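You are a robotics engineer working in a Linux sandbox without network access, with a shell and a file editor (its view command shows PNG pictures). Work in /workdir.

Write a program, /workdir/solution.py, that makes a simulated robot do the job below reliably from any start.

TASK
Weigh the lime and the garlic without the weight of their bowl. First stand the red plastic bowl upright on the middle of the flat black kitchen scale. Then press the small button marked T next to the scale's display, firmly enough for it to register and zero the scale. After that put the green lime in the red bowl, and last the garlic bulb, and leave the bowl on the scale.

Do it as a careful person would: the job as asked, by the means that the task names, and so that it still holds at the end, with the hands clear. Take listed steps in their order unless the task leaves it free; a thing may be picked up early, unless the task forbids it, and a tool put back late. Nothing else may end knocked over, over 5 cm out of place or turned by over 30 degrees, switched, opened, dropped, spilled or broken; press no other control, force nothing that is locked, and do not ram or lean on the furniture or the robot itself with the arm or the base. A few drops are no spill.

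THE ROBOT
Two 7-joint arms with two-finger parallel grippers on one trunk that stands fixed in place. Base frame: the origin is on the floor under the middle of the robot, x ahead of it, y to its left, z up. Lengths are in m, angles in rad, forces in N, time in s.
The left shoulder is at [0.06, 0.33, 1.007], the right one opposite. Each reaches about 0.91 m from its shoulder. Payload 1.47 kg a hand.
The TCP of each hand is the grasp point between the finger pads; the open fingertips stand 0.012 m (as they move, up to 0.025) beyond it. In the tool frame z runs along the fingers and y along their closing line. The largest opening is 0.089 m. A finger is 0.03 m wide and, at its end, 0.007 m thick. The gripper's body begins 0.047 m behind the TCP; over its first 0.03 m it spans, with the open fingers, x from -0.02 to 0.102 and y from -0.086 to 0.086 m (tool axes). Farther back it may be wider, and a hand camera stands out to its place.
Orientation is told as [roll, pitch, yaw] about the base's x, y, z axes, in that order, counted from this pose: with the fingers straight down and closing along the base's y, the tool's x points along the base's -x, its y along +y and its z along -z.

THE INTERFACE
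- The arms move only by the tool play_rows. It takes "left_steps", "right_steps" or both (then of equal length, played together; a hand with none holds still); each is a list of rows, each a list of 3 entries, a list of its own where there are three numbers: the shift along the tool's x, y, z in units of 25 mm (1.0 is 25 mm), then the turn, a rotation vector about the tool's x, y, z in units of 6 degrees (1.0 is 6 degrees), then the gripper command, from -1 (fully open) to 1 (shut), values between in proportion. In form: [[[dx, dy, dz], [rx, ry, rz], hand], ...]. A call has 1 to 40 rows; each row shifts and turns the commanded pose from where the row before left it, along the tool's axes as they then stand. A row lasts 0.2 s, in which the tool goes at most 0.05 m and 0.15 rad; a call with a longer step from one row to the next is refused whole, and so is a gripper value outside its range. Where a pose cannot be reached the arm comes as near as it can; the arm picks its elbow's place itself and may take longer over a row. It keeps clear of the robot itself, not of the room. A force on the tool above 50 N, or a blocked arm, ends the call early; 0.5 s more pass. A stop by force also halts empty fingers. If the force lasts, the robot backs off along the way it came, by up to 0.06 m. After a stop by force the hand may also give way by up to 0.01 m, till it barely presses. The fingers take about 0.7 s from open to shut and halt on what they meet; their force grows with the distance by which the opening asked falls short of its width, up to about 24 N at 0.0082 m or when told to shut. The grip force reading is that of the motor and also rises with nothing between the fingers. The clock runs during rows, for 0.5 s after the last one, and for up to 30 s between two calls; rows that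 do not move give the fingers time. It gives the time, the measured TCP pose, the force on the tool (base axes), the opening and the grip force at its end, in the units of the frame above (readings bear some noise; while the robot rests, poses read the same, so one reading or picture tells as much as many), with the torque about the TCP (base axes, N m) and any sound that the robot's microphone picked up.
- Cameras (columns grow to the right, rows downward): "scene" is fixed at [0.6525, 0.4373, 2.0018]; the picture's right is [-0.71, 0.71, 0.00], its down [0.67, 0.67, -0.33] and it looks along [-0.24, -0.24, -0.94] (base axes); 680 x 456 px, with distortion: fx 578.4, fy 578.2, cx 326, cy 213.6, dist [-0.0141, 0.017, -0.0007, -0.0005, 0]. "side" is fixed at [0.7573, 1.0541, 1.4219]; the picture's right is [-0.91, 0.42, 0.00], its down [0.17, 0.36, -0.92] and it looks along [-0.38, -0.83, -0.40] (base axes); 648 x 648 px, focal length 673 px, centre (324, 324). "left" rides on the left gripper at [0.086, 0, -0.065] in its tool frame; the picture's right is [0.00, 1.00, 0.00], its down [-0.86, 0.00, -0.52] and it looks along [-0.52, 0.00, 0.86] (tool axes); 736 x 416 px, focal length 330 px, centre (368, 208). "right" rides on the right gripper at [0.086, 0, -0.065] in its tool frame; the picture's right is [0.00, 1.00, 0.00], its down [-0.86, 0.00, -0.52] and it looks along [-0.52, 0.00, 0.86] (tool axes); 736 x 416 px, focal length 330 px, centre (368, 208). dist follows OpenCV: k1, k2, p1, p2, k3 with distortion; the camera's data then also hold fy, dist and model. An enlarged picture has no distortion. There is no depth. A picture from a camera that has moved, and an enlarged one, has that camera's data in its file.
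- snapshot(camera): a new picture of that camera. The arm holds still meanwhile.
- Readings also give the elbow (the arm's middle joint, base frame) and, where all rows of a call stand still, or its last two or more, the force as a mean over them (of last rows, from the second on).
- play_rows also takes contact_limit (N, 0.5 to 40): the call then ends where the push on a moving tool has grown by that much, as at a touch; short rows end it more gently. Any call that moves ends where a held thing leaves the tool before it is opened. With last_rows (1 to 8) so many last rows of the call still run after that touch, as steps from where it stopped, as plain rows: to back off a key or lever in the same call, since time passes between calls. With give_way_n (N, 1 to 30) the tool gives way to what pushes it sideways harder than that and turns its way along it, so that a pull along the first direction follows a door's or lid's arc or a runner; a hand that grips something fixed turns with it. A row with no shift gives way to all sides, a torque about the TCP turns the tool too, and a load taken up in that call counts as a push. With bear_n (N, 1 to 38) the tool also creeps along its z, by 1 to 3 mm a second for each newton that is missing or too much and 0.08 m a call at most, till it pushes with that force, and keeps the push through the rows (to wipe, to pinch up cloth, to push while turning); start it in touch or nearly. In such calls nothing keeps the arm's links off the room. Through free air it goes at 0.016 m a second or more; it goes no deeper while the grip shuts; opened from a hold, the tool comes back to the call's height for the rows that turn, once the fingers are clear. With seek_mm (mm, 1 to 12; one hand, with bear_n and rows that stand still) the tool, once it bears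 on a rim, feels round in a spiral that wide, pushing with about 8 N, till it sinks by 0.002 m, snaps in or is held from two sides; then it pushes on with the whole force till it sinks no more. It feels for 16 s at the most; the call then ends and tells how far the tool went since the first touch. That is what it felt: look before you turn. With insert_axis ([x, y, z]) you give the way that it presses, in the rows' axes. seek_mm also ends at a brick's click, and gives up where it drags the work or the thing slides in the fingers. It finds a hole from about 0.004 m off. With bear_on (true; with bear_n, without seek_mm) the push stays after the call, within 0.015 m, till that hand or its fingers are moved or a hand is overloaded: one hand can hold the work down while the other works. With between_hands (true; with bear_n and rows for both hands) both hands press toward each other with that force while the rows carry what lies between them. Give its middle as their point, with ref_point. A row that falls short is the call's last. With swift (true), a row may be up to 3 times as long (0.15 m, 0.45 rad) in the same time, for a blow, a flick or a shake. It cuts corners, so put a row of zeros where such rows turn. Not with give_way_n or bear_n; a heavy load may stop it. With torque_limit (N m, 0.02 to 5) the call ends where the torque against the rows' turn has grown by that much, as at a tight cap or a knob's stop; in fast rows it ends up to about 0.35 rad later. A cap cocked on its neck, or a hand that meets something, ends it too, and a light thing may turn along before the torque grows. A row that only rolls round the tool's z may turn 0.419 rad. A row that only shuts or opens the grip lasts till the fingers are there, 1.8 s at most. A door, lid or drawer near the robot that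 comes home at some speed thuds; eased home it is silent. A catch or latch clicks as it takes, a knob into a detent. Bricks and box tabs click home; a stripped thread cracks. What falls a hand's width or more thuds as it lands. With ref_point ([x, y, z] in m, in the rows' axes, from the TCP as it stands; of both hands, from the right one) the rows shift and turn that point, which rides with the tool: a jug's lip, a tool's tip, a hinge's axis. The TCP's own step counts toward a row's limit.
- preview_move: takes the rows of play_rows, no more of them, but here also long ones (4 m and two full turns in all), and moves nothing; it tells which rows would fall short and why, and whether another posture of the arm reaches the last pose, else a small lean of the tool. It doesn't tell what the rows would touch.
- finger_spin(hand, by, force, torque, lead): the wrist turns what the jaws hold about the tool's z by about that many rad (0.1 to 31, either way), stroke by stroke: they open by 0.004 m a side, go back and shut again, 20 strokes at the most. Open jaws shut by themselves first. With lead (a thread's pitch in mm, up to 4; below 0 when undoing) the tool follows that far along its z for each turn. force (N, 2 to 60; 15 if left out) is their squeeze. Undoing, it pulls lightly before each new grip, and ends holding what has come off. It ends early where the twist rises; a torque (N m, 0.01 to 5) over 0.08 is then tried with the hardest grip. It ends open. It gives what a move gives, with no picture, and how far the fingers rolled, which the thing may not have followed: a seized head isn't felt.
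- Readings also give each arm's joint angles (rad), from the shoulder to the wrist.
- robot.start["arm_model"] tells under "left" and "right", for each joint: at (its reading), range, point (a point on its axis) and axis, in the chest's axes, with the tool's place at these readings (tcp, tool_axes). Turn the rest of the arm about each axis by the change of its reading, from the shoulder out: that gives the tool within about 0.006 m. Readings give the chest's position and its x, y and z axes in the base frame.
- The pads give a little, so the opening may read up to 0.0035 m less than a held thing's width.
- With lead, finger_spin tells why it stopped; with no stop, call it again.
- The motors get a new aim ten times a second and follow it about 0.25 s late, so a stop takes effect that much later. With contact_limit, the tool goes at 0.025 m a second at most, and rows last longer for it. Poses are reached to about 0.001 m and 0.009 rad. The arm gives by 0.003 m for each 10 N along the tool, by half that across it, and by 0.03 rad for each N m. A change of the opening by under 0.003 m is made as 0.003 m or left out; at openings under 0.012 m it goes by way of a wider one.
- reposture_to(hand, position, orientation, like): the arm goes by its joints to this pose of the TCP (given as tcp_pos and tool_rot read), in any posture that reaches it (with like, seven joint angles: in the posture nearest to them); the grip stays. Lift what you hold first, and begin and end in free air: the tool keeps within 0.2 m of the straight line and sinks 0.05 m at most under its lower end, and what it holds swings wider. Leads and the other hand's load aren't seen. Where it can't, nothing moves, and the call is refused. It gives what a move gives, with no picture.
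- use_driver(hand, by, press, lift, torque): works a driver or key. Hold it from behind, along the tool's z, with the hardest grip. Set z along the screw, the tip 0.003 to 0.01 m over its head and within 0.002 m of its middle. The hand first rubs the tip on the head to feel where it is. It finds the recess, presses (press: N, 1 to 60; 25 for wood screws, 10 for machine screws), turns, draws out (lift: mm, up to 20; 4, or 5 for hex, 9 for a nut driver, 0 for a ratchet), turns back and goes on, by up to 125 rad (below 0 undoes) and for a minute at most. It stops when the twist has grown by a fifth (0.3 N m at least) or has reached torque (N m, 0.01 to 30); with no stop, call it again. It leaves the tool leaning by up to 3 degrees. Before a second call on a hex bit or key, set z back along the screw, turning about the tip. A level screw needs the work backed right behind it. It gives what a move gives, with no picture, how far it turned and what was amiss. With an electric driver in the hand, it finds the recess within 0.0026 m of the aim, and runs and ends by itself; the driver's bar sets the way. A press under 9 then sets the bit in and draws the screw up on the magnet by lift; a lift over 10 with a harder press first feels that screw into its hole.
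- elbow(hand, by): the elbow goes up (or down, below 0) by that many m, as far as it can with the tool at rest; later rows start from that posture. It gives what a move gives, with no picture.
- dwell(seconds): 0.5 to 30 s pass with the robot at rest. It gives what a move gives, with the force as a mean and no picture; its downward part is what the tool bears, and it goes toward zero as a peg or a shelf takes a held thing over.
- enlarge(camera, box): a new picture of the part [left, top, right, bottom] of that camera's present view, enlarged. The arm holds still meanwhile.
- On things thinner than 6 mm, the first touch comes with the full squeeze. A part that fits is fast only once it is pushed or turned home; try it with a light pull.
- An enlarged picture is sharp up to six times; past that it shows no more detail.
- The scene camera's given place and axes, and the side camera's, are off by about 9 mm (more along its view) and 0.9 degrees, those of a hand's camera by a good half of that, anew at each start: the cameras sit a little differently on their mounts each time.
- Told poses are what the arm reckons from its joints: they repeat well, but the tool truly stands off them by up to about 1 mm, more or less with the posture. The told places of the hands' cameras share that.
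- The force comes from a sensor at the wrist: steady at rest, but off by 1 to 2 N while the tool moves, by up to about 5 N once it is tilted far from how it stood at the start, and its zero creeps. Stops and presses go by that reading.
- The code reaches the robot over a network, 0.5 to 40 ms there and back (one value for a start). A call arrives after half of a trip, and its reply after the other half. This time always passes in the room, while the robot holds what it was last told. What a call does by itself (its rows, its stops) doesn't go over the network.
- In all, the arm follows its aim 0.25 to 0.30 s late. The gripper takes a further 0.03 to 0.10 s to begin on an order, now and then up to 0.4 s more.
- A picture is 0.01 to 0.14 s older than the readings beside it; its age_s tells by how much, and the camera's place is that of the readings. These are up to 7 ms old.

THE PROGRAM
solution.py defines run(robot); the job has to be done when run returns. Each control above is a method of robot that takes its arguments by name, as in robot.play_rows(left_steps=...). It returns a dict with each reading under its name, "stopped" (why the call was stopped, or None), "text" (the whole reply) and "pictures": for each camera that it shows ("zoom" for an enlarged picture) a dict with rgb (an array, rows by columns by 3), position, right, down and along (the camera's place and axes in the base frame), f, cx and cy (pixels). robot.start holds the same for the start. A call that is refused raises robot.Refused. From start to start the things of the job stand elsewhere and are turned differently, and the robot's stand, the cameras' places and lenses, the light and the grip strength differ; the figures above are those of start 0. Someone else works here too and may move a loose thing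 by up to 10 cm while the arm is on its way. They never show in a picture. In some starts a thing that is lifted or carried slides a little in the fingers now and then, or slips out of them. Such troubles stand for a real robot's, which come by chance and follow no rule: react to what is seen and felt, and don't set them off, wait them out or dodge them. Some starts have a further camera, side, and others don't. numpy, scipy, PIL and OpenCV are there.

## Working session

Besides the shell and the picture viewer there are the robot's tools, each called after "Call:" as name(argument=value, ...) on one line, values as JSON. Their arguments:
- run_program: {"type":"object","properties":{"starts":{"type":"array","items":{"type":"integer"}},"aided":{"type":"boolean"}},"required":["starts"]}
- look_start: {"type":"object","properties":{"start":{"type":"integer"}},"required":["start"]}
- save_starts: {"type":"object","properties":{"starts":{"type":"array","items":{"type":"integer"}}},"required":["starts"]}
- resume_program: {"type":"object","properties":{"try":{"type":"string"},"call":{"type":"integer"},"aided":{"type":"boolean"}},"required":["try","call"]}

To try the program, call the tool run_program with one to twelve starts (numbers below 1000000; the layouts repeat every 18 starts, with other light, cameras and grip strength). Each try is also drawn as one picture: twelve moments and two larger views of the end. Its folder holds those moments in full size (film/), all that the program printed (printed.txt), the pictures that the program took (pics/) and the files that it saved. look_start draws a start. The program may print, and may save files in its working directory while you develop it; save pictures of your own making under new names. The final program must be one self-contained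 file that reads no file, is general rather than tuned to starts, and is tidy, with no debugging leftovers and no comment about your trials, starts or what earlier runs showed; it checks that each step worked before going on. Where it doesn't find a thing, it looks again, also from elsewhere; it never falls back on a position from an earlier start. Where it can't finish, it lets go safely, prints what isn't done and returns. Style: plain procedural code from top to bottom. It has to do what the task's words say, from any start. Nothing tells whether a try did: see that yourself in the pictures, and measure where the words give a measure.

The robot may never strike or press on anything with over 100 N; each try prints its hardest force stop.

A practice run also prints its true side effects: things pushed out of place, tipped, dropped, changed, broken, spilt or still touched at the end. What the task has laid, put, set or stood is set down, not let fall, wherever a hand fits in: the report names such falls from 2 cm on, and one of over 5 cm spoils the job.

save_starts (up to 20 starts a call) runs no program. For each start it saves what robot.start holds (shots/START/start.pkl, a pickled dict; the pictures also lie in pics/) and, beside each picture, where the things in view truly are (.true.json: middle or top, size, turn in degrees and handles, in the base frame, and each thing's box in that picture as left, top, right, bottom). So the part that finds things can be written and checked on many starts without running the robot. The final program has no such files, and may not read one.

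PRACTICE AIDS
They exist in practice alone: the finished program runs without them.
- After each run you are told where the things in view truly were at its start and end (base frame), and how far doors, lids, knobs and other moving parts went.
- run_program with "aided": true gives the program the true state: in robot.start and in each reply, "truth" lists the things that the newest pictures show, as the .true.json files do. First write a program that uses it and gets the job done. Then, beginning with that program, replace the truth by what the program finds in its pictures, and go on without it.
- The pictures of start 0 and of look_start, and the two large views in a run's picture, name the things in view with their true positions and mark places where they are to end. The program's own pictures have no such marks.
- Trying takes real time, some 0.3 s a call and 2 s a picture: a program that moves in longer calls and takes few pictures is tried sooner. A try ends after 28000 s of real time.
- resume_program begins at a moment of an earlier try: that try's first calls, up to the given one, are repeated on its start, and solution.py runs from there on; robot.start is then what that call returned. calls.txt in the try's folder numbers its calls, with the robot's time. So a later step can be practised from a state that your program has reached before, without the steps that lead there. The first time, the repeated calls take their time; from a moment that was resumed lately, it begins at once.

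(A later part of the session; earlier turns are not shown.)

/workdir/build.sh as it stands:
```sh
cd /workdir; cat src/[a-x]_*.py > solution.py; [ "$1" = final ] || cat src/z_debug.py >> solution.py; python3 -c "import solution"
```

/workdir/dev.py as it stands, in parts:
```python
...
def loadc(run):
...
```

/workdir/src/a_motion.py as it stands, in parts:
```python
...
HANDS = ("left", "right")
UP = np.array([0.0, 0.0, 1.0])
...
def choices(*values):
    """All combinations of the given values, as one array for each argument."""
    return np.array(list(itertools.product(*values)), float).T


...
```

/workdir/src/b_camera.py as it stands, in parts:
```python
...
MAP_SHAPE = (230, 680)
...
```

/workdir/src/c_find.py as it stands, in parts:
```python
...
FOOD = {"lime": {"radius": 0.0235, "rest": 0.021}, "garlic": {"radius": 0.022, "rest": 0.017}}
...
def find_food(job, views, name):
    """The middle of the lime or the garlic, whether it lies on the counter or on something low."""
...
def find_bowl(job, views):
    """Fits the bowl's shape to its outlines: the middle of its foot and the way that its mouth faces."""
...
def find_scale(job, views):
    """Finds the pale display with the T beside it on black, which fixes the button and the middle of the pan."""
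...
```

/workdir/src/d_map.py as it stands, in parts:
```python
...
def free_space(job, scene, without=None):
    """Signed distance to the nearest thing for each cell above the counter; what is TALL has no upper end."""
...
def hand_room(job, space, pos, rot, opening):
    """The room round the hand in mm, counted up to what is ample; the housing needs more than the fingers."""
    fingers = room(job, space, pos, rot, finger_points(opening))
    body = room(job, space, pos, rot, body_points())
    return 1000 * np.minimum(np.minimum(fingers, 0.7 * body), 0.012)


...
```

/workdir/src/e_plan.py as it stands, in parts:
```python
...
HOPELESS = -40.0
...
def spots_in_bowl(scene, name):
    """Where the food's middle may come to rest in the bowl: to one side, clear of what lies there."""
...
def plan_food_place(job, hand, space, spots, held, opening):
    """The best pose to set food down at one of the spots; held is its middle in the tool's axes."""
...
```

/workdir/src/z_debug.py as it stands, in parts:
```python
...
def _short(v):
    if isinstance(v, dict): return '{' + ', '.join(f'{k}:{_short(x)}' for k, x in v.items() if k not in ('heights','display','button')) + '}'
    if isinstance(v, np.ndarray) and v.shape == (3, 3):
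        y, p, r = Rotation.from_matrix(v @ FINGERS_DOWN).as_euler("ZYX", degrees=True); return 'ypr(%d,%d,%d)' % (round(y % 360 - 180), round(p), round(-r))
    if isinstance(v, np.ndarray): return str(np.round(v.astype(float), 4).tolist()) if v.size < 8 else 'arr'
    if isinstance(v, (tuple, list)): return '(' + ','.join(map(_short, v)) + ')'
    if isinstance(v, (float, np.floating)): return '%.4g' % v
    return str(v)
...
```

```bash
cd /workdir && cat src/e_plan.py src/f_steps.py src/z_debug.py; cat dev.py t6.py
```

```text
# ---------------------------------------------------------------- choosing poses

WALL_SLOPE = 18.0
HOPELESS = -40.0


def rim_grip(bowl, inward, side):
    """Tool poses that pinch the bowl's wall; inward is the heading from the pinch to the bowl's middle."""
    axes = bowl_axes(bowl)
    pos = bowl["foot"] + (UP * (BOWL_HEIGHT - 0.003) - heading(inward) * (BOWL_RADIUS - 0.002)) @ axes.T
    return pos, axes @ attitude(inward - 90 * side, 0, WALL_SLOPE * side)


def plan_bowl_place(job, hand, space, pan, side):
    """The best pose to stand the bowl on the pan. At the end of its reach the arm tips the bowl a little,
    or leaves it short for the other arm to finish."""
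    best = (-np.inf,)
    outward = bearing(job, hand, pan)
    turns = np.arange(-150, 151, 15.0)
    for tip, short in itertools.product((0, 4, 8, 12), (0, 0.006, 0.02, 0.04)):
        mouth = unit(UP - np.tan(np.radians(tip)) * heading(outward))
        foot = pan - short * heading(outward) + UP * BOWL_PROFILE[0, 1] * np.sin(np.radians(tip))
        pos, rot = rim_grip({"foot": foot, "mouth": mouth}, outward + turns, side)
        score = (hand_room(job, space, pos, rot, 0.03) - strain(job, hand, pos + 0.015 * UP, rot)
                 - np.abs(turns) / 45 - tip / 4 - short * 400)
        if score.max() > best[0]:
            best = (score.max(), pos[score.argmax()], rot[score.argmax()])
    return best


def plan_bowl_grip(job, scene, space):
    """The best hand and pose to take the bowl by its rim, or None."""
    best = {"score": HOPELESS}
    turns = np.arange(-165, 181, 15.0)
    for hand, side in itertools.product(HANDS, (1, -1)):
        pos, rot = rim_grip(scene["bowl"], bearing(job, hand, scene["bowl"]["foot"]) + turns, side)
        above = pos - 0.06 * rot[..., 2]
        score = (np.minimum(hand_room(job, space, pos, rot, 0.036), hand_room(job, space, above, rot, 0.036))
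                 - np.maximum(strain(job, hand, pos + 0.02 * UP, rot), strain(job, hand, above, rot))
                 - np.abs(turns) / 30 - failures(job, hand, pos, rot)
                 + plan_bowl_place(job, hand, space, scene["scale"]["pan"], side)[0] + 0.1 * side)
        k = score.argmax()
        if score[k] > best["score"]:
            best = {"score": score[k], "hand": hand, "side": side, "pos": pos[k], "rot": rot[k], "above": above[k]}
    return best if "hand" in best else None


def failures(job, hand, pos, rot):
    """A cost for poses like those that were tried here in vain."""
    cost = np.zeros(len(pos))
    for old_hand, old_pos, old_rot in job["failed"]:
        alike = ramp(np.linalg.norm(rot - old_rot, axis=(1, 2)), 0.8, 0.2) * (apart(pos, old_pos) < 0.025)
        cost += 8 * alike * (hand == old_hand)
    return cost


def spots_in_bowl(scene, name):
    """Where the food's middle may come to rest in the bowl: to one side, clear of what lies there."""
    foot = scene["bowl"]["foot"]
    around = heading(np.arange(0, 360, 60.0))
    offsets = 0.021 * around
    for other in FOOD:
        if other != name and in_bowl(scene, other):
            offsets = np.vstack([reach * heading(np.arange(0, 360, 20.0)) for reach in (0.02, 0.028, 0.036)])
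            merit = np.minimum(apart(foot + offsets, scene[other]), 0.05) - 0.5 * np.linalg.norm(offsets, axis=1)
            offsets = offsets[np.argsort(-merit)[:4]]
    climb = 0.8 * np.maximum(np.linalg.norm(offsets, axis=1, keepdims=True) - 0.024, 0)
    return foot + offsets + UP * (0.006 + FOOD[name]["rest"] + climb)


def spots_on_counter(job, space, name):
    """Open places on the counter between the shoulders, where one hand can leave food for the other."""
    cells = map_cells(job)
    merit = np.minimum(space[..., 0], 0.05) - 0.1 * apart(cells, np.array([job["edge"] + 0.12, 0, 0]))
    return cells.reshape(-1, 3)[[merit.argmax()]] + UP * FOOD[name]["rest"]


def plan_food_place(job, hand, space, spots, held, opening):
    """The best pose to set food down at one of the spots; held is its middle in the tool's axes."""
    spot, yaw, tilt = choices(range(len(spots)), np.arange(-150, 151, 15), (0, 12, 24, 32, 40))
    spots = spots[spot.astype(int)]
    outward = bearing(job, hand, spots)
    rot = turn(np.cross(heading(outward), UP) * np.radians(tilt)[:, None]) @ attitude(outward + yaw, 0, 0)
    pos = spots - rot @ held
    above = pos + 0.03 * UP - 0.035 * rot[..., 2]
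    dip = -((finger_points(opening) - held) @ np.swapaxes(rot, 1, 2))[..., 2].min(axis=1)
    score = (np.minimum(hand_room(job, space, pos, rot, opening), hand_room(job, space, above, rot, opening))
             - np.maximum(strain(job, hand, pos + 0.02 * UP, rot), strain(job, hand, above, rot))
             - tilt / 12 - np.abs(yaw) / 200 - 1000 * np.maximum(dip - 0.019, 0))
    return score, pos, rot, above


def plan_food_grip(job, scene, space, name):
    """The best hand and pose to take the food, or None."""
    middle, width = scene[name], 2 * FOOD[name]["radius"]
    yaw, pitch, roll = choices(np.arange(0, 360, 7.5), (-16, -8, 0, 10, 20, 30, 40), (-14, -7, 0, 7, 14))
    rot = attitude(yaw, pitch, roll)
    # The fingertips go as far past the food's middle as what it lies on allows.
    corner = 0.016 * np.abs(rot[:, 2, 0]) + (width / 2 + 0.008) * np.abs(rot[:, 2, 1])
    depth = np.minimum((FOOD[name]["rest"] - 0.003 - corner) / -rot[:, 2, 2], 0.015)
    pos = middle - rot[..., 2] * (tip_reach(width) - depth)[:, None]
    merit = (-np.abs(pitch) / 20 - np.abs(roll) / 10 - 600 * np.maximum(0.011 - depth, 0) - 100 * (depth < 0.004))
    relays = {hand: plan_food_place(job, hand, space, spots_in_bowl(scene, name), np.array([0, 0, 0.008]),
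                                    width + 0.012)[0].max() for hand in HANDS}
    best = {"score": HOPELESS}
    for opening, cramp in ((width + 0.028, 0), (width + 0.02, 1.5), (width + 0.013, 4)):
        clear = np.min([hand_room(job, space, pos - back * rot[..., 2], rot, opening) for back in (0, 0.03, 0.06)], axis=0)
        above = pos - 0.06 * rot[..., 2]
        for hand in HANDS:
            score = (merit + clear + np.minimum(clear - 4, 0) - cramp - failures(job, hand, pos, rot)
                     - np.maximum(strain(job, hand, pos, rot), strain(job, hand, above, rot))
                     + (0.3 * relays[hand] if relays[hand] > -3 else -8))
            k = score.argmax()
            if score[k] > best["score"]:
                best = {"score": score[k], "hand": hand, "pos": pos[k], "rot": rot[k], "above": above[k],
                        "opening": opening, "relay": relays[hand] <= -3}
    return best if "hand" in best else None


# ---------------------------------------------------------------- looking over the counter

# Poses of the left and right hand: past the counter's edge, y, above the counter, yaw, pitch, roll.
REST = ((-0.07, 0.42, 0.27, -10, 50, 0), (-0.07, -0.40, 0.27, 15, 50, 0))
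SWEEP = (((0.10, 0.12, 0.28, -5, 35, 0), (0.11, -0.38, 0.21, 0, 32, 22)),
         ((0.11, 0.30, 0.28, 15, 30, 0), (0.11, -0.18, 0.28, 25, 30, 0)),
         ((0.11, 0.52, 0.21, 0, 32, -22), (0.11, 0.00, 0.28, 10, 35, 0)),
         ((-0.02, 0.22, 0.23, -15, 48, 0), (-0.02, -0.16, 0.23, -5, 48, 0)))
WIDER_SWEEP = (((0.10, 0.05, 0.31, -10, 52, 0), (0.10, -0.42, 0.31, -5, 48, 0)),
               ((0.10, 0.24, 0.33, 0, 52, 0), (0.10, -0.26, 0.33, 0, 52, 0)),
               ((0.10, 0.60, 0.31, 10, 48, 0), (0.10, -0.07, 0.31, 10, 52, 0)))


def station_pose(job, station):
    return np.array([job["edge"], 0, job["top"]]) + station[:3], attitude(*station[3:])


def look_from(job, poses):
    """Takes both hands to their poses and a picture with each."""
    rows = {hand: rows_through(job, hand, list(zip(*swing(job, hand, *pose, 0.04)))[1:], 0.045) + [still_row(job, hand)]
            for hand, pose in zip(HANDS, poses)}
    play(job, rows)
    return [look(job, hand) for hand in HANDS]


def sweep(job, stations):
    return [view for pair in stations for view in look_from(job, [station_pose(job, station) for station in pair])]


def measure_counter(job):
    """Finds the counter from in front of it; tells whether that worked."""
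    for ahead, pitch in ((0.34, 50), (0.38, 60)):
        rounds = [look_from(job, [(shoulder(job, hand) + [ahead, side * out, 0.2], attitude(0, pitch, 0))
                                  for hand, side in zip(HANDS, (1, -1))]) for out in (-0.05, 0.05)]
        counter = find_counter(list(zip(*rounds)))
        if counter:
            job["top"], job["edge"] = counter
            return True
    return False


def survey(job, needed=()):
    """Where everything is now, or None if the bowl, the scale or a needed food cannot be found."""
    job["opening"] = dict.fromkeys(HANDS, 0.0)
    stations = SWEEP
    for tries_left in (3, 2, 1, 0):
        views = sweep(job, (REST, *stations, REST))
        if "joints" not in job:
            if not calibrate(job, views[2:]):
                stations = SWEEP + WIDER_SWEEP
                continue
            job["joints"] = {hand: job["now"][hand + "_joint angles"] for hand in HANDS}
        if tries_left and any(changed(job, before, after) for before, after in zip(views[:2], views[-2:])):
            continue
        views = views[2:]
        scene = {"bowl": find_bowl(job, views), "scale": find_scale(job, views)}
        scene.update({name: find_food(job, views, name) for name in FOOD})
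        missing = [name for name in ("bowl", "scale", *needed) if scene[name] is None]
        if not missing:
            foods = {name: scene[name] for name in FOOD if scene[name] is not None}
            for name, middle in foods.items():
                if middle[2] < job["top"] + FOOD[name]["rest"] + 0.006:
                    middle[2] = job["top"] + FOOD[name]["rest"]
            return {**scene, "heights": clutter_heights(job, views, foods)}
        print("Not in sight:", ", ".join(missing))
        if stations != SWEEP:
            break
        stations = SWEEP + WIDER_SWEEP
    return None


def on_middle(scene, tolerance):
    bowl, pan = scene["bowl"], scene["scale"]["pan"]
    return apart(bowl["foot"], pan) < tolerance and abs(bowl["foot"][2] - pan[2]) < 0.008 and bowl["mouth"][2] > 0.99


def in_bowl(scene, name):
    foot = scene["bowl"]["foot"]
    return scene[name] is not None and apart(scene[name], foot) < 0.058 and 0.01 < scene[name][2] - foot[2] < 0.075


# ---------------------------------------------------------------- the steps

def withdraw(job, hand, space):
    """Takes an empty hand back to its rest, and its elbow back up if that has wandered."""
    pos, rot = station_pose(job, REST[HANDS.index(hand)])
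    move(job, hand, route(job, hand, space, pos, rot))
    wandered = np.abs(np.subtract(job["now"][hand + "_joint angles"], job["joints"][hand])).max() > 0.5
    if wandered and np.linalg.norm(tool_pose(job, hand)[0] - pos) < 0.08:
        try:
            note(job, job["robot"].reposture_to(
                hand=hand, position=pos.tolist(), like=job["joints"][hand],
                orientation=Rotation.from_matrix(rot @ FINGERS_DOWN).as_euler("xyz").tolist()))
        except job["robot"].Refused:
            note(job, job["robot"].elbow(hand=hand, by=0.1))


def back_out(job, hand, distance):
    pos, rot = tool_pose(job, hand)
    return move(job, hand, [(pos - distance * rot[:, 2], rot)], step=0.02)


def lower(job, hand, pos, rot):
    """Lowers a load till it touches, which is expected at the given pose; tells whether it came near that."""
    for _ in range(3):
        before = tool_pose(job, hand)[0][2]
        way = [(pos + 0.012 * UP, rot)] if before > pos[2] + 0.014 else []
        move(job, hand, way + [(pos - 0.012 * UP, rot)], step=0.004, contact_limit=3)
        height = tool_pose(job, hand)[0][2]
        if height < pos[2] + 0.005 or before - height < 0.002:
            break
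    return np.linalg.norm(tool_pose(job, hand)[0] - pos) < 0.03


def carry_bowl(job, scene):
    """One try at taking the bowl to the middle of the pan; False if there is no way to try."""
    space, crowded = free_space(job, scene, "bowl"), free_space(job, scene)
    bowl, scale = scene["bowl"], scene["scale"]
    plan = plan_bowl_grip(job, scene, space) if bowl["mouth"][2] > 0.6 else None
    if plan is None:
        return False
    hand, pos, rot = plan["hand"], plan["pos"], plan["rot"]
    job["opening"][hand] = 0.036
    arrived = move(job, hand, route(job, hand, crowded, plan["above"], rot))
    shift = bowl_shift(look(job, hand), bowl)
    if shift is not None and np.linalg.norm(shift) > 0.008:
        withdraw(job, hand, crowded)
        return True
    if not (arrived and shift is not None and move(job, hand, [(pos, rot)], contact_limit=5)
            and 0.001 < set_opening(job, hand, 0.0) < 0.014):
        job["failed"].append((hand, pos, rot))
        set_opening(job, hand, 0.036)
        back_out(job, hand, 0.06)
        withdraw(job, hand, crowded)
        return True

    rings = np.vstack([radius * heading(np.arange(0, 360, 15.0)) + height * UP
                       for height, radius in [(0, 0.02), *BOWL_PROFILE[[0, 2, 4, 7]]]])
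    load = (bowl["foot"] + rings @ bowl_axes(bowl).T - pos) @ rot
    _, goal, goal_rot = plan_bowl_place(job, hand, space, scale["pan"], plan["side"])
    move(job, hand, [(pos + 0.02 * UP, rot)], step=0.01)
    hover = goal + 0.03 * UP - 0.012 * heading(bearing(job, hand, goal))
    if job["now"][hand + "_opening"] > 0.001:
        move(job, hand, route(job, hand, space, hover, goal_rot, load))
    if job["now"][hand + "_opening"] > 0.001:
        look(job, "left"), look(job, "right")
        lower(job, hand, goal, goal_rot)
        set_opening(job, hand, 0.016)
        set_opening(job, hand, 0.03)
        back_out(job, hand, 0.06)
        crowded = free_space(job, {**scene, "bowl": {"foot": scale["pan"], "mouth": UP}})
    withdraw(job, hand, crowded)
    return True


def press_tare(job, scene):
    """Presses T, harder each time, till the display reads zero; tells whether it does."""
    space, scale = free_space(job, scene), scene["scale"]
    hand = min(HANDS, key=lambda side: apart(shoulder(job, side), scale["button"]))
    over_button = UP * (0.003 + tip_reach(0.0))
    turns = np.arange(-135, 136, 15.0)
    rots = attitude(bearing(job, hand, scale["button"]) + turns, 0, 0)
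    pos = scale["button"] + over_button
    upper = np.vstack([body_points(), [point for point in finger_points(0.0) if point[2] < -0.01]])
    score = 1000 * np.minimum(room(job, space, pos, rots, upper), 0.02) - strain(job, hand, pos, rots) - np.abs(turns) / 90
    rot = rots[score.argmax()]
    outward = bearing(job, hand, scale["display"])
    reading = (scale["display"] - 0.07 * heading(outward) + 0.12 * UP, attitude(outward, 32, 0))
    job["opening"][hand] = 0.0
    pressed = zero = False
    for force in (10, 20, 30, 38, None):
        move(job, hand, route(job, hand, space, *reading))
        view = look(job, hand)
        seen, shift = find_scale(job, [view]), bowl_shift(view, scene["bowl"])
        if seen is None or shift is None or apart(seen["button"], scale["button"]) > 0.008 or np.linalg.norm(shift) > 0.008:
            break
        zero = pressed and shows_zero(view, seen)
        pos = seen["button"] + over_button
        if zero or force is None or not move(job, hand, route(job, hand, space, pos + 0.06 * UP, rot)):
            break
        move(job, hand, [(pos + 0.008 * UP, rot)], contact_limit=4)
        if tool_pose(job, hand)[0][2] < pos[2] + 0.012:
            move(job, hand, [(pos - 0.006 * UP, rot)], step=0.002, contact_limit=3)
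            play(job, {hand: [still_row(job, hand)] * 6}, bear_n=force)
            pressed = True
        back_out(job, hand, 0.07)
    withdraw(job, hand, space)
    return zero


def carry_food(job, scene, name):
    """One try at taking the food into the bowl; False if there is no way to try."""
    space, crowded = free_space(job, scene, name), free_space(job, scene)
    plan = plan_food_grip(job, scene, space, name)
    if plan is None:
        return False
    hand, pos, rot, middle = plan["hand"], plan["pos"], plan["rot"], scene[name]
    job["opening"][hand] = plan["opening"]
    arrived = move(job, hand, route(job, hand, crowded, plan["above"], rot))
    view = look(job, hand)
    line = sight(view, name, middle)
    there = line is not None and np.linalg.norm(np.cross(line, middle - view["pos"])) < 0.008
    if not (arrived and there and move(job, hand, [(pos, rot)], contact_limit=5)
            and 0.028 < set_opening(job, hand, 0.0) < 0.056):
        job["failed"].append((hand, pos, rot))
        set_opening(job, hand, plan["opening"])
        move(job, hand, [(plan["above"], rot)], step=0.02)
        withdraw(job, hand, crowded)
        return True

    width = job["now"][hand + "_opening"]
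    held = (middle - pos) @ rot
    load = held + FOOD[name]["radius"] * unit(choices(*[(-1, 0, 1)] * 3).T)
    spots = spots_on_counter(job, space, name) if plan["relay"] else spots_in_bowl(scene, name)
    score, goals, goal_rots, hovers = plan_food_place(job, hand, space, spots, held, width + 0.012)
    k = np.argmax(score - 0.7 * np.abs(posture(job, hand, goals, goal_rots)[1] - posture(job, hand, pos, rot)[1]))
    move(job, hand, [(plan["above"], rot)], step=0.015)
    look(job, hand)
    if job["now"][hand + "_opening"] > 0.02:
        move(job, hand, route(job, hand, space, hovers[k], goal_rots[k], load))
    if job["now"][hand + "_opening"] > 0.02:
        look(job, hand)
        lower(job, hand, goals[k], goal_rots[k])
        set_opening(job, hand, width + 0.012)
        move(job, hand, [(hovers[k] - 0.02 * goal_rots[k][:, 2], goal_rots[k])], step=0.015)
    withdraw(job, hand, space)
    return True


def weigh(job):
    """Does the steps in their order, each till a new look shows it done; returns what is left undone."""
    steps = ["stand the bowl on the scale", "zero the scale", "put the lime in the bowl", "put the garlic in the bowl"]
    scene = survey(job) if measure_counter(job) else None
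    for _ in range(5):
        if scene is None or on_middle(scene, 0.012) or not carry_bowl(job, scene):
            break
        scene = survey(job)
    if scene is None or not on_middle(scene, 0.02):
        return steps
    if not press_tare(job, scene):
        return steps[1:]
    scene = survey(job, ["lime"])
    for done, name in enumerate(FOOD, 2):
        for _ in range(6):
            if scene is None or in_bowl(scene, name) or not carry_food(job, scene, name):
                break
            scene = survey(job, FOOD)
        if scene is None or not in_bowl(scene, name):
            return steps[done:]
    return []


def run(robot):
    job = {"robot": robot, "now": dict(robot.start), "opening": dict.fromkeys(HANDS, 0.0),
           "mount": dict.fromkeys(HANDS, np.zeros(6)), "failed": []}
    undone = weigh(job)
    print("Not done: " + "; ".join(undone) if undone else "The lime and the garlic are in the bowl on the zeroed scale.")


import pickle as _pk, time as _tm
_LOG = []; _TXT = []
def _say(*a):
    _TXT.append(' '.join(str(x) for x in a))
def _short(v):
    if isinstance(v, dict): return '{' + ', '.join(f'{k}:{_short(x)}' for k, x in v.items() if k not in ('heights','display','button')) + '}'
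    if isinstance(v, np.ndarray) and v.shape == (3, 3):
        y, p, r = Rotation.from_matrix(v @ FINGERS_DOWN).as_euler("ZYX", degrees=True); return 'ypr(%d,%d,%d)' % (round(y % 360 - 180), round(p), round(-r))
    if isinstance(v, np.ndarray): return str(np.round(v.astype(float), 4).tolist()) if v.size < 8 else 'arr'
    if isinstance(v, (tuple, list)): return '(' + ','.join(map(_short, v)) + ')'
    if isinstance(v, (float, np.floating)): return '%.4g' % v
    return str(v)
def _wrap(name):
    f = globals()[name]
    def g(*a, **k):
        n = len(_LOG); r = f(*a, **k)
        _say(name, *[x for x in a if isinstance(x, str)], f'[pics {n}:{len(_LOG)}]', '->', _short(r)); return r
    globals()[name] = g
for _n in 'survey plan_bowl_grip plan_food_grip bowl_shift food_shift held_bowl shows_zero lower calibrate carry_bowl carry_food press_tare'.split():
    if _n in globals(): _wrap(_n)
_changed = changed
def changed(*a):
    r = _changed(*a)
    if r: _say('CHANGED')
    return r
_look = look
def look(job, hand):
    r = job["robot"].snapshot(camera=hand); _LOG.append((hand, r['pictures'][hand], r.get('truth'), {k: v for k, v in job['now'].items() if k not in ('pictures', 'truth', 'text')})); _J[0] = job
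    return remount(as_view(r["pictures"][hand], hand), job["mount"][hand])
_J = [None]
_play = play
def play(job, rows, **o):
    r = _play(job, rows, **o); n = job['now']
    if len(rows) == 1 or r:
        h = list(rows)[0]; p, R = tool_pose(job, h)
        _say('  ', n['t'], h[0], len(rows[h]), o or '', _short(p), _short(R), 'j', np.round(n[h + '_joint angles'], 1)[[0, 2, 6]], 'F', n[h + '_contact_force'], 'w', n[h + '_opening'], ('STOP ' + r[:110]) if r else '')
    return r
_run = run
def run(robot):
    try: _run(robot)
    finally:
        open('trace.txt', 'w').write('\n'.join(_TXT) + '\n')
        _pk.dump((_LOG, {k: v for k, v in _J[0].items() if k not in ('robot', 'now')}, {k: v for k, v in robot.start.items() if k != 'pictures'}), open('log.pkl', 'wb'))
import pickle,glob,time,sys
import numpy as np,cv2
np.set_printoptions(precision=4,suppress=True,linewidth=170)
for f in sorted(glob.glob('src/[a-x]_*.py')): exec(compile(open(f).read(),f,'exec'))
_av=as_view
def as_view(p,h):
    v=_av(p,h);v['rgb']=p['rgb'];return v
def load(run):
    log=pickle.load(open(run+'/log.pkl','rb'))
    class R: start=log[0][2]
    T={t['name']:t for l in log for t in l[2]['truth']}
    job={'robot':R,'now':dict(log[-1][2]),'model':R.start['arm_model'],'mount':{'left':np.zeros(6),'right':np.zeros(6)}}
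    A=[as_view(r['pictures'][c],c) for t,c,r in log if t=='a']
    B=[as_view(r['pictures'][c],c) for t,c,r in log if t=='b']
    return job,A,B,T
def loadc(run):
    import os
    job,A,B,T=load(run);f='cache/'+run.split('/')[-1]
    if not os.path.exists(f):
        job['top'],job['edge']=find_counter([(A[0],A[2]),(A[1],A[3])]);calibrate(job,A+B)
        pickle.dump({k:job[k] for k in('top','edge','mount')},open(f,'wb'))
    job.update(pickle.load(open(f,'rb')))
    for v in A+B: remount(v,job['mount'][v['hand']])
    return job,A,B,T
def true_heights(job,T,skip=()):
    o=np.array(T['kitchen scale pan']['top'])-[0.648,-0.18,0.918]
    X=map_corner(job)[0]+CELL*np.indices(MAP_SHAPE)[0]-o[0];Y=map_corner(job)[1]+CELL*np.indices(MAP_SHAPE)[1]-o[1]
    H=np.zeros(MAP_SHAPE,np.float32)
    def cyl(x,y,r,h): m=np.hypot(X-x,Y-y)<r;H[m]=np.maximum(H[m],h)
    def box(x0,x1,y0,y1,r,h):
        m=np.hypot(np.maximum(np.maximum(x0+r-X,X-x1+r),0),np.maximum(np.maximum(y0+r-Y,Y-y1+r),0))<r;H[m]=np.maximum(H[m],h)
    cyl(.58,.28,.036,.09);cyl(.58,.58,.033,.065);cyl(.77,.13,.084,.128);cyl(.74,.13,.035,.29);cyl(.843,.45,.118,.2);cyl(.718,.45,.018,.07)
    box(.66,.96,.03,.23,.012,.028);box(.52,.74,-.265,-.095,.02,.018);cyl(.69,-.49,.037,.115);box(.8,.88,.30,.34,.005,.16)
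    for s in np.linspace(0,1,100):
        cyl(.54+s*.05,-.06+s*.255,.004,.03);cyl(.54-s*.013,-.06+s*.26,.004,.03)
    for n,r,h in(('plastic bowl',.08,.061),('lime',.024,.044),('garlic bulb',.023,.038)):
        if n not in skip: c=T[n]['centre']-o;cyl(c[0],c[1],r,h)
    return H
def draw_map(H,Ht=None):
    im=cv2.applyColorMap((np.clip(H/0.13,0,1)**0.7*255).astype(np.uint8),cv2.COLORMAP_TURBO)
    if Ht is not None: im[cv2.dilate(Ht,np.ones((2,2)))!=Ht]=255
    return im[::-1,::-1]
from dev import *
exec(open('src/z_debug.py').read().split('def _wrap')[0])
for run in sorted(glob.glob('runs/005*')):
    job,A,B,T=loadc(run);t=time.time();job['failed']=[];job['opening']={'left':0,'right':0}
    scene={"bowl": find_bowl(job,B), "scale": find_scale(job,B)};foods={n:find_food(job,B,n) for n in FOOD};scene.update(foods)
    for n in FOOD: scene[n][2]=job['top']+FOOD[n]['rest']
    scene['heights']=clutter_heights(job,B,foods);t1=time.time()
    sp=free_space(job,scene,'bowl');p=plan_bowl_grip(job,scene,sp);print(run[-7:],_short(p),_short(plan_bowl_place(job,p['hand'],sp,scene['scale']['pan'],p['side'])))
    r=route(job,p['hand'],sp,p['above'],p['rot']);t2=time.time()
    scene['heights'][apart(map_cells(job),scene['bowl']['foot'])<0.1]=0
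    scene['bowl']={'foot':scene['scale']['pan'],'mouth':UP}
    for n in FOOD:
        sp=free_space(job,scene,n);p=plan_food_grip(job,scene,sp,n)
        ts=free_space(job,{**scene,'heights':np.minimum(true_heights(job,T,['plastic bowl','lime','garlic bulb']),TALL)},n)
        print('   ',n,_short({k:v for k,v in p.items() if k!='above'}),'true',room(job,ts,p['pos'],p['rot'],finger_points(p['opening'])).round(3),room(job,ts,p['pos'],p['rot'],body_points()).round(3))
        scene['heights'][apart(map_cells(job),scene[n])<0.03]=0;scene[n]=scene['scale']['pan']+[0.02,0,0.027]
    print('    times',t1-t,t2-t1,time.time()-t2)
```

```bash
cd /workdir && python3 - <<'E'
import re
p='src/e_plan.py';s=open(p).read()
s=s.replace('''    spot, yaw, tilt = choices(range(len(spots)), np.arange(-150, 151, 15), (0, 12, 24, 32, 40))
    spots = spots[spot.astype(int)]
''','''    spot, yaw, tilt, gap = choices(range(len(spots)), np.arange(-150, 151, 15), (0, 12, 24, 32, 40), (0, 0.005, 0.01))
    spots = spots[spot.astype(int)] + gap[:, None] * UP
''')
s=s.replace("- tilt / 12 - np.abs(yaw) / 200 - 1000","- tilt / 12 - np.abs(yaw) / 200 - 600 * gap - 1000")
s=s.replace("(0.3 * relays[hand] if relays[hand] > -3 else -8))","(0.3 * relays[hand] if relays[hand] > HOPELESS else -10))")
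s=s.replace('relays[hand] <= -3}','relays[hand] <= HOPELESS}')
open(p,'w').write(s)
E
cat > t7.py <<'E'
from dev import *
exec(open('src/z_debug.py').read().split('def _wrap')[0])
for run in sorted(glob.glob('runs/005*'))[:4]:
    job,A,B,T=loadc(run);t=time.time();job['failed']=[];job['opening']={'left':0,'right':0}
    scene={"bowl": find_bowl(job,B), "scale": find_scale(job,B)};foods={n:find_food(job,B,n) for n in FOOD};scene.update(foods)
    scene['heights']=np.zeros(MAP_SHAPE)
    scene['bowl']={'foot':scene['scale']['pan'],'mouth':UP}
    for n in FOOD:
        sp=free_space(job,scene,n)
        for h in HANDS:
            t=time.time()
            s,p,r,a=plan_food_place(job,h,sp,spots_in_bowl(scene,n),np.array([0,0,.008]),0.057);k=s.argmax()
            print(n,h,s[k].round(1),p[k]-scene['scale']['pan'],_short(r[k]),hand_room(job,sp,p[k],r[k],0.057),time.time()-t)
        scene[n]=scene['scale']['pan']+[0.02,0,0.027]
E
python3 t7.py; sh build.sh
```

```text
lime left -1.5 [ 0.0073 -0.0154  0.0338] ypr(-41,32,0) 2.0 0.03462696075439453
lime right 2.7 [-0.0105 -0.0182  0.04  ] ypr(58,0,0) 5.9464273 0.031262874603271484
garlic left -9.0 [-0.0304  0.0022  0.0435] ypr(-26,23,-7) 2.0 0.022125244140625
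garlic right -1.0 [-0.028   0.      0.0392] ypr(15,0,0) 2.0 0.020520687103271484
lime left -9.0 [-0.0141  0.0219  0.0331] ypr(-46,40,0) -4.0 0.032564640045166016
lime right 3.2 [ 0.0178 -0.0003  0.0393] ypr(5,24,0) 8.207314 0.03289937973022461
garlic left -13.8 [-0.0298  0.0133  0.0373] ypr(-47,40,0) -6.0 0.02305746078491211
garlic right -1.0 [-0.028   0.      0.0392] ypr(5,0,0) 2.0 0.02158188819885254
lime left -5.7 [ 0.0071 -0.0143  0.0431] ypr(-49,40,0) 6.0 0.03137803077697754
lime right 3.2 [ 0.0178 -0.0003  0.0393] ypr(5,24,0) 8.207314 0.029922008514404297
garlic left -12.8 [-0.0291  0.0128  0.038 ] ypr(-32,31,-9) -2.0 0.021744966506958008
garlic right -1.0 [-0.028   0.      0.0392] ypr(6,0,0) 2.0 0.020855426788330078
lime left -1.5 [ 0.0073 -0.0154  0.0338] ypr(-41,32,0) 2.0 0.032648324966430664
lime right 3.1 [ 0.0194 -0.0004  0.0448] ypr(-1,12,3) 10.191959 0.03138279914855957
garlic left -8.6 [-0.0287  0.0117  0.0435] ypr(-25,23,-7) 2.0 0.02212977409362793
garlic right -1.0 [-0.0263 -0.0096  0.0392] ypr(14,0,0) 2.0 0.02083444595336914
```

Call:
run_program(starts=[1,2,6], aided=true)

```text
start 1: the program ran to its end; ended at 198 s after 162 calls; force stops 0; side effects: none; picture: runs/006_start1/film.png
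truly, at the start (base frame, m): plastic bowl middle [0.65, 0.38, 0.93], turned 90.0 degrees; kitchen scale pan top [0.698, -0.23, 0.918], turned -90.0 degrees; kitchen scale tare button middle [0.594, -0.285, 0.919], slid to -0.0 (shut 0.0, open 0.002); lime middle [0.662, 0.043, 0.921], turned -101.0 degrees; garlic bulb middle [0.712, -0.062, 0.918], turned 45.0 degrees; cream jug middle [0.63, 0.23, 0.945], turned 90.0 degrees; tongs middle [0.59, 0.016, 0.915], turned 90.0 degrees
truly, at the end (base frame, m): plastic bowl middle [0.695, -0.227, 0.948], turned 48.0 degrees; kitchen scale pan top [0.698, -0.23, 0.918], turned -90.0 degrees; kitchen scale tare button middle [0.594, -0.285, 0.919], slid to -0.0 (shut 0.0, open 0.002); lime middle [0.684, -0.202, 0.946], turned -157.0 degrees; garlic bulb middle [0.714, -0.238, 0.943], turned 53.0 degrees; empty drink can middle [0.39, -0.7, 1.101], turned -180.0 degrees; rice measuring cup middle [0.63, 0.53, 0.933], turned 90.0 degrees; empty drink can middle [0.305, -0.7, 1.101], turned -140.0 degrees; cream jug middle [0.63, 0.23, 0.945], turned 90.0 degrees; clay filter tap middle [0.765, -0.54, 1.088], turned to 0.0 degrees (shut 0.0, open 60.0); rice cooker heat dial middle [0.763, 0.4, 0.952], turned to 210.0 degrees (shut 210.0, open 0.0); kitchen scale middle [0.68, -0.23, 0.909], turned -90.0 degrees; plastic beaker middle [0.74, -0.54, 0.958], turned 90.0 degrees; empty drink can middle [0.22, -0.7, 1.101], turned -100.0 degrees; bread slice middle [0.631, 0.667, 0.917]; toaster browning dial middle [0.741, 0.66, 0.938], turned to 100.0 degrees (shut 0.0, open 250.0)
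truly, parts that move: kitchen scale tare button slides from 0 (shut) to 2 (open) mm: -0 at the start, -0 to 2 on the way, -0 at the end; mixer beater turns from 0 (shut) to 360 (open) degrees: -0 at the start, -0 to -0 on the way, -0 at the end; clay filter tap turns from 0 (shut) to 60 (open) degrees: 0 at the start, 0 to 0 on the way, 0 at the end; rice cooker heat dial turns from 210 (shut) to 0 (open) degrees: 210 at the start, 210 to 210 on the way, 210 at the end; toaster browning dial turns from 0 (shut) to 250 (open) degrees: 100 at the start, 100 to 100 on the way, 100 at the end; mixer head turns from 0 (shut) to 55 (open) degrees: 55 at the start, 55 to 55 on the way, 55 at the end; torch switch turns from -10 (shut) to 10 (open) degrees: -10 at the start, -10 to -10 on the way, -10 at the end; toaster cancel button slides from 0 (shut) to 2 (open) mm: -0 at the start, -0 to -0 on the way, -0 at the end
The lime and the garlic are in the bowl on the zeroed scale.

start 2: the program ran to its end; ended at 202 s after 163 calls; force stops 0; side effects: none; picture: runs/006_start2/film.png
truly, at the start (base frame, m): plastic bowl middle [0.672, 0.37, 0.93], turned 94.0 degrees; kitchen scale pan top [0.698, -0.23, 0.918], turned -90.0 degrees; kitchen scale tare button middle [0.594, -0.285, 0.919], slid to -0.0 (shut 0.0, open 0.002); lime middle [0.678, 0.102, 0.921], turned 85.0 degrees; garlic bulb middle [0.658, -0.032, 0.918], turned -117.0 degrees; tongs middle [0.59, 0.016, 0.915], turned 90.0 degrees; cream jug middle [0.63, 0.23, 0.945], turned 90.0 degrees; kitchen scale middle [0.68, -0.23, 0.909], turned -90.0 degrees
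truly, at the end (base frame, m): plastic bowl middle [0.697, -0.226, 0.948], turned 48.0 degrees; kitchen scale pan top [0.698, -0.23, 0.918], turned -90.0 degrees; kitchen scale tare button middle [0.594, -0.285, 0.919], slid to -0.0 (shut 0.0, open 0.002); lime middle [0.71, -0.201, 0.946], turned 6.0 degrees; garlic bulb middle [0.68, -0.24, 0.943], turned -74.0 degrees; empty drink can middle [0.39, -0.7, 1.101], turned -180.0 degrees; rice measuring cup middle [0.63, 0.53, 0.933], turned 90.0 degrees; cream jug middle [0.63, 0.23, 0.945], turned 90.0 degrees; clay filter tap middle [0.765, -0.54, 1.088], turned to 0.0 degrees (shut 0.0, open 60.0); rice cooker heat dial middle [0.763, 0.4, 0.952], turned to 210.0 degrees (shut 210.0, open 0.0); kitchen scale middle [0.68, -0.23, 0.909], turned -90.0 degrees; plastic beaker middle [0.74, -0.54, 0.958], turned 90.0 degrees; bread slice middle [0.631, 0.667, 0.917]; toaster browning dial middle [0.742, 0.66, 0.938], turned to 100.0 degrees (shut 0.0, open 250.0); bread board middle [0.63, 0.725, 0.905], turned 92.0 degrees; rice cooker lid middle [0.893, 0.4, 1.115], turned -90.0 degrees
truly, parts that move: kitchen scale tare button slides from 0 (shut) to 2 (open) mm: -0 at the start, -0 to 2 on the way, -0 at the end; mixer beater turns from 0 (shut) to 360 (open) degrees: -0 at the start, -0 to -0 on the way, -0 at the end; clay filter tap turns from 0 (shut) to 60 (open) degrees: 0 at the start, 0 to 0 on the way, 0 at the end; rice cooker heat dial turns from 210 (shut) to 0 (open) degrees: 210 at the start, 210 to 210 on the way, 210 at the end; toaster browning dial turns from 0 (shut) to 250 (open) degrees: 100 at the start, 100 to 100 on the way, 100 at the end; mixer head turns from 0 (shut) to 55 (open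) degrees: 55 at the start, 55 to 55 on the way, 55 at the end; torch switch turns from -10 (shut) to 10 (open) degrees: -10 at the start, -10 to -10 on the way, -10 at the end; toaster lever slides from 0 (shut) to 76 (open) mm: -0 at the start, -0 to -0 on the way, -0 at the end
The lime and the garlic are in the bowl on the zeroed scale.

start 6: the program ran to its end; ended at 434 s after 533 calls; force stops 0; side effects: pressed on can shelf with the arm or base; picture: runs/006_start6/film.png
truly, at the start (base frame, m): plastic bowl middle [0.566, 0.384, 0.93], turned 168.0 degrees; kitchen scale pan top [0.648, -0.23, 0.918], turned -90.0 degrees; kitchen scale tare button middle [0.544, -0.285, 0.919], slid to -0.0 (shut 0.0, open 0.002); lime middle [0.677, 0.222, 0.921], turned 100.0 degrees; garlic bulb middle [0.683, -0.06, 0.918], turned -7.0 degrees; cream jug middle [0.58, 0.23, 0.945], turned 90.0 degrees; mixer beater middle [0.74, 0.08, 1.17], turned to -0.0 degrees (shut 0.0, open 360.0); tongs middle [0.54, 0.016, 0.915], turned 90.0 degrees
truly, at the end (base frame, m): plastic bowl middle [0.645, -0.225, 0.948], turned 121.0 degrees; kitchen scale pan top [0.648, -0.23, 0.918], turned -90.0 degrees; kitchen scale tare button middle [0.544, -0.285, 0.919], slid to -0.0 (shut 0.0, open 0.002); lime middle [0.661, -0.252, 0.946], turned 172.0 degrees; garlic bulb middle [0.626, -0.213, 0.943], turned -111.0 degrees; cream jug middle [0.58, 0.23, 0.945], turned 90.0 degrees; kitchen scale middle [0.63, -0.23, 0.909], turned -90.0 degrees; rice measuring cup middle [0.58, 0.53, 0.933], turned 90.0 degrees; rice cooker heat dial middle [0.713, 0.4, 0.952], turned to 210.0 degrees (shut 210.0, open 0.0); tongs middle [0.54, 0.016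, 0.915], turned 90.0 degrees; mixer beater middle [0.74, 0.08, 1.17], turned to -0.0 degrees (shut 0.0, open 360.0); clay filter tap middle [0.715, -0.54, 1.088], turned to 0.0 degrees (shut 0.0, open 60.0); rice cooker lid middle [0.843, 0.4, 1.115], turned -90.0 degrees; plastic beaker middle [0.69, -0.54, 0.958], turned 90.0 degrees; mixing bowl middle [0.77, 0.08, 0.978], turned 90.0 degrees
truly, parts that move: kitchen scale tare button slides from 0 (shut) to 2 (open) mm: -0 at the start, -0 to 2 on the way, -0 at the end; mixer beater turns from 0 (shut) to 360 (open) degrees: -0 at the start, -0 to -0 on the way, -0 at the end; rice cooker heat dial turns from 210 (shut) to 0 (open) degrees: 210 at the start, 210 to 210 on the way, 210 at the end; clay filter tap turns from 0 (shut) to 60 (open) degrees: 0 at the start, 0 to 0 on the way, 0 at the end; toaster browning dial turns from 0 (shut) to 250 (open) degrees: 100 at the start, 100 to 100 on the way, 100 at the end; mixer head turns from 0 (shut) to 55 (open) degrees: 55 at the start, 55 to 55 on the way, 55 at the end; torch switch turns from -10 (shut) to 10 (open) degrees: -10 at the start, -10 to -10 on the way, -10 at the end; toaster lever slides from 0 (shut) to 76 (open) mm: -0 at the start, -0 to -0 on the way, -0 at the end
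The lime and the garlic are in the bowl on the zeroed scale.
```

```bash
cd /workdir && cut -c1-260 runs/006_start1/trace.txt; ls runs/006_start1 runs/006_start1/film
```

```text
calibrate [pics 16:16] -> True
CHANGED
survey [pics 4:28] -> {bowl:{foot:[0.6488, 0.3809, 0.9004], mouth:[0.0029, -0.0156, 0.9999]}, scale:{ahead:[0.9999, 0.0116, 0.0], pan:[0.6974, -0.2275, 0.9186]}, lime:[0.6607, 0.0439, 0.9216], garlic:[0.7068, -0.0618, 0.9176]}
plan_bowl_grip [pics 28:28] -> {score:21.29, hand:left, side:-1, pos:[0.5723, 0.3733, 0.9585], rot:ypr(95,1,-18), above:[0.554, 0.3708, 1.0156]}
   42.1 l 17  [0.5544, 0.3706, 1.0161] ypr(95,1,-18) j [-1.3  1.1  1.2] F [-0.2, -0.1, -0.1] w 0.036 
bowl_shift [pics 29:29] -> [-0.0018, 0.0003, 0.0]
   45.1 l 2 {'contact_limit': 5} [0.5722, 0.3736, 0.9587] ypr(95,1,-18) j [-1.6  1.4  1.2] F [-0.2, 0.2, -0.2] w 0.036 
   46.6 l 3  [0.5724, 0.3734, 0.959] ypr(95,1,-18) j [-1.6  1.4  1.2] F [0.1, -0.3, 1.0] w 0.0048 
   47.5 l 2  [0.5724, 0.3735, 0.978] ypr(95,1,-17) j [-1.5  1.4  1.2] F [-0.2, 0.0, -0.7] w 0.0032 
   53.6 l 27  [0.6259, -0.1638, 1.0032] ypr(49,0,-27) j [-1.9  2.1  1.2] F [-0.5, 0.1, -0.8] w 0.0029 
   56.4 l 13 {'contact_limit': 3} [0.6339, -0.1719, 0.9748] ypr(49,0,-26) j [-1.9  2.2  1.2] F [-0.4, 0.1, 0.4] w 0.0029 STOP stopped in row 11 (left hand): the force on the tool changed by as much as was asked; the commanded pose now l
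lower left [pics 31:31] -> True
   57.7 l 3  [0.6339, -0.1719, 0.9747] ypr(49,0,-26) j [-1.9  2.2  1.2] F [-0.4, 0.1, -0.2] w 0.016 
   59.0 l 3  [0.634, -0.1712, 0.9751] ypr(49,0,-26) j [-1.9  2.2  1.2] F [-0.5, -0.1, -0.1] w 0.03 
   60.5 l 4  [0.6141, -0.1546, 1.0289] ypr(49,0,-26) j [-1.8  2.1  1.2] F [-0.5, 0.1, -0.1] w 0.03 
   65.0 l 18  [0.4581, 0.4194, 1.1706] ypr(-10,50,0) j [-0.4  0.  -0.9] F [-0.5, 0.1, 0.1] w 0.03 
carry_bowl [pics 28:31] -> True
survey [pics 31:43] -> {bowl:{foot:[0.6945, -0.2251, 0.9176], mouth:[-0.0049, 0.0203, 0.9998]}, scale:{ahead:[1.0, 0.0058, 0.0], pan:[0.6971, -0.2284, 0.9186]}, lime:[0.6608, 0.0439, 0.9216], garlic:[0.7067, -0.0618, 0.9176]}
   81.7 r 8  [0.5249, -0.241, 1.0391] ypr(11,32,0) j [ 2.3 -2.2 -0.6] F [0.5, 0.5, 1.4] w 0.0 
bowl_shift [pics 44:44] -> [-0.0009, -0.0022, 0.0]
   84.0 r 8  [0.5942, -0.2848, 1.0042] ypr(5,0,0) j [ 1.1 -1.2 -0.3] F [0.2, 0.2, 0.6] w 0.0 
   86.6 r 2 {'contact_limit': 4} [0.5931, -0.2843, 0.9529] ypr(5,0,0) j [ 1.1 -1.1 -0.3] F [0.1, -0.1, 0.4] w 0.0 
   88.8 r 8 {'contact_limit': 3} [0.5944, -0.2841, 0.9431] ypr(5,0,0) j [ 1.  -1.1 -0.3] F [0.0, 0.1, 2.0] w 0.0 STOP stopped in row 8 (right hand): the force on the tool changed by as much as was asked; the commanded pose now l
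   90.5 r 6 {'bear_n': 10} [0.5946, -0.2841, 0.9422] ypr(5,0,0) j [ 1.  -1.1 -0.3] F [-3.5, 0.5, 10.1] w 0.0 
   91.8 r 4  [0.5944, -0.2843, 1.007] ypr(5,0,0) j [ 1.  -1.2 -0.3] F [0.2, 0.0, 0.0] w 0.0 
   94.0 r 8  [0.5241, -0.2418, 1.0388] ypr(11,32,0) j [ 1.1 -0.8  0.5] F [0.8, 0.2, 1.4] w 0.0 
bowl_shift [pics 45:45] -> [-0.0012, -0.002, 0.0]
shows_zero [pics 45:45] -> True
   96.2 r 8  [0.4581, -0.4012, 1.1691] ypr(15,50,1) j [ 0.8 -0.7  0.2] F [1.0, 0.5, 1.2] w 0.0 
press_tare [pics 43:45] -> True
survey [pics 45:57] -> {bowl:{foot:[0.6947, -0.2249, 0.9179], mouth:[-0.0073, 0.019, 0.9998]}, scale:{ahead:[0.9999, 0.0116, 0.0], pan:[0.6971, -0.2275, 0.9186]}, lime:[0.6608, 0.0441, 0.9216], garlic:[0.7068, -0.0609, 0.9176]}
plan_food_grip lime [pics 57:57] -> {score:9.363, hand:right, pos:[0.6586, 0.0444, 0.9292], rot:ypr(172,-16,0), above:[0.6422, 0.0466, 0.9869], opening:0.075, relay:False}
   118.5 r 27  [0.6449, 0.0469, 0.9892] ypr(172,-16,0) j [ 0.7 -0.2 -2.4] F [0.4, 0.1, 0.9] w 0.0751 
   121.5 r 2 {'contact_limit': 5} [0.6585, 0.0443, 0.9279] ypr(172,-16,0) j [ 0.7 -0.1 -2.4] F [0.6, -0.1, 0.6] w 0.0751 
   123.1 r 3  [0.6583, 0.0438, 0.9292] ypr(172,-16,0) j [ 0.7 -0.1 -2.4] F [0.6, 0.1, 3.1] w 0.0445 
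   124.4 r 4  [0.642, 0.047, 0.9855] ypr(173,-16,0) j [ 0.7 -0.1 -2.4] F [0.8, 0.2, 0.0] w 0.0445 
   128.0 r 14  [0.6854, -0.2069, 1.0223] ypr(116,0,0) j [ 0.4 -0.3 -1.9] F [0.0, -0.2, -0.7] w 0.0445 
   132.7 r 21 {'contact_limit': 3} [0.6834, -0.2058, 0.9562] ypr(116,0,0) j [ 0.4 -0.3 -1.9] F [0.1, -0.4, 0.8] w 0.0445 STOP stopped in row 21 (right hand): the force on the tool changed by as much as was asked; the commanded pose now 
lower right [pics 60:60] -> True
   134.1 r 3  [0.6834, -0.2058, 0.9562] ypr(116,0,0) j [ 0.4 -0.3 -1.9] F [0.1, 0.0, 0.2] w 0.0568 
   135.8 r 6  [0.6843, -0.2075, 1.0421] ypr(116,0,0) j [ 0.4 -0.3 -1.9] F [0.3, -0.3, 0.2] w 0.0568 
   140.1 r 19  [0.4582, -0.3989, 1.1697] ypr(15,50,0) j [-0.  -0.2 -0.7] F [1.1, 0.6, 1.7] w 0.0568 
carry_food lime [pics 57:60] -> True
survey [pics 60:72] -> {bowl:{foot:[0.6942, -0.2251, 0.9175], mouth:[-0.0042, 0.0166, 0.9999]}, scale:{ahead:[0.9999, 0.0116, 0.0], pan:[0.6974, -0.2278, 0.9186]}, lime:[0.6827, -0.1999, 0.9512], garlic:[0.7068, -0.0615, 0.9176]}
plan_food_grip garlic [pics 72:72] -> {score:8.795, hand:right, pos:[0.7054, -0.0619, 0.9295], rot:ypr(105,0,-7), above:[0.6984, -0.0638, 0.989], opening:0.072, relay:False}
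   162.5 r 17  [0.6965, -0.0627, 0.9885] ypr(105,0,-7) j [ 3.1 -1.9 -1.1] F [0.2, 0.0, 0.4] w 0.072 
   165.5 r 2 {'contact_limit': 5} [0.7055, -0.0625, 0.9296] ypr(105,0,-7) j [ 3.  -2.  -1.1] F [0.2, 0.1, 0.2] w 0.072 
   167.0 r 3  [0.7059, -0.0617, 0.93] ypr(105,0,-7) j [ 3.  -2.  -1.1] F [0.1, 0.2, 0.6] w 0.0408 
   168.3 r 4  [0.698, -0.064, 0.9889] ypr(105,0,-7) j [ 3.1 -1.9 -1.1] F [0.3, 0.2, 0.0] w 0.0408 
   171.1 r 11  [0.7001, -0.2401, 1.0255] ypr(113,-3,-12) j [ 2.5 -1.7 -1.4] F [0.2, 0.3, 0.4] w 0.0408 
   175.8 r 20 {'contact_limit': 3} [0.7068, -0.2382, 0.9556] ypr(113,-3,-12) j [ 2.5 -1.8 -1.3] F [0.1, 0.0, 1.1] w 0.0408 STOP stopped in row 20 (right hand): the force on the tool changed by as much as was asked; the commanded pose now 
lower right [pics 75:75] -> True
   177.1 r 3  [0.7068, -0.2382, 0.9556] ypr(113,-3,-12) j [ 2.5 -1.8 -1.3] F [0.5, 0.2, 0.7] w 0.0524 
   179.0 r 7  [0.6958, -0.24, 1.0461] ypr(113,-3,-12) j [ 2.5 -1.7 -1.4] F [0.7, -0.1, 0.4] w 0.0524 
   182.8 r 16  [0.4571, -0.3992, 1.1695] ypr(15,50,0) j [ 0.7 -0.7  0. ] F [0.9, 0.9, 1.7] w 0.0524 
carry_food garlic [pics 72:75] -> True
survey [pics 75:87] -> {bowl:{foot:[0.6944, -0.2251, 0.9175], mouth:[0.0011, 0.0174, 0.9998]}, scale:{ahead:[1.0, 0.0058, 0.0], pan:[0.6971, -0.2281, 0.9186]}, lime:[0.6831, -0.1997, 0.9499], garlic:[0.7096, -0.2376, 0.9464]}
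runs/006_start1:
calls.txt
film
film.png
log.pkl
pics
printed.txt
solution.py
trace.txt

runs/006_start1/film:
00_0s.png
01_19s.png
02_31s.png
03_48s.png
04_59s.png
05_78s.png
06_90s.png
07_109s.png
08_128s.png
09_151s.png
10_171s.png
11_198s.png
```

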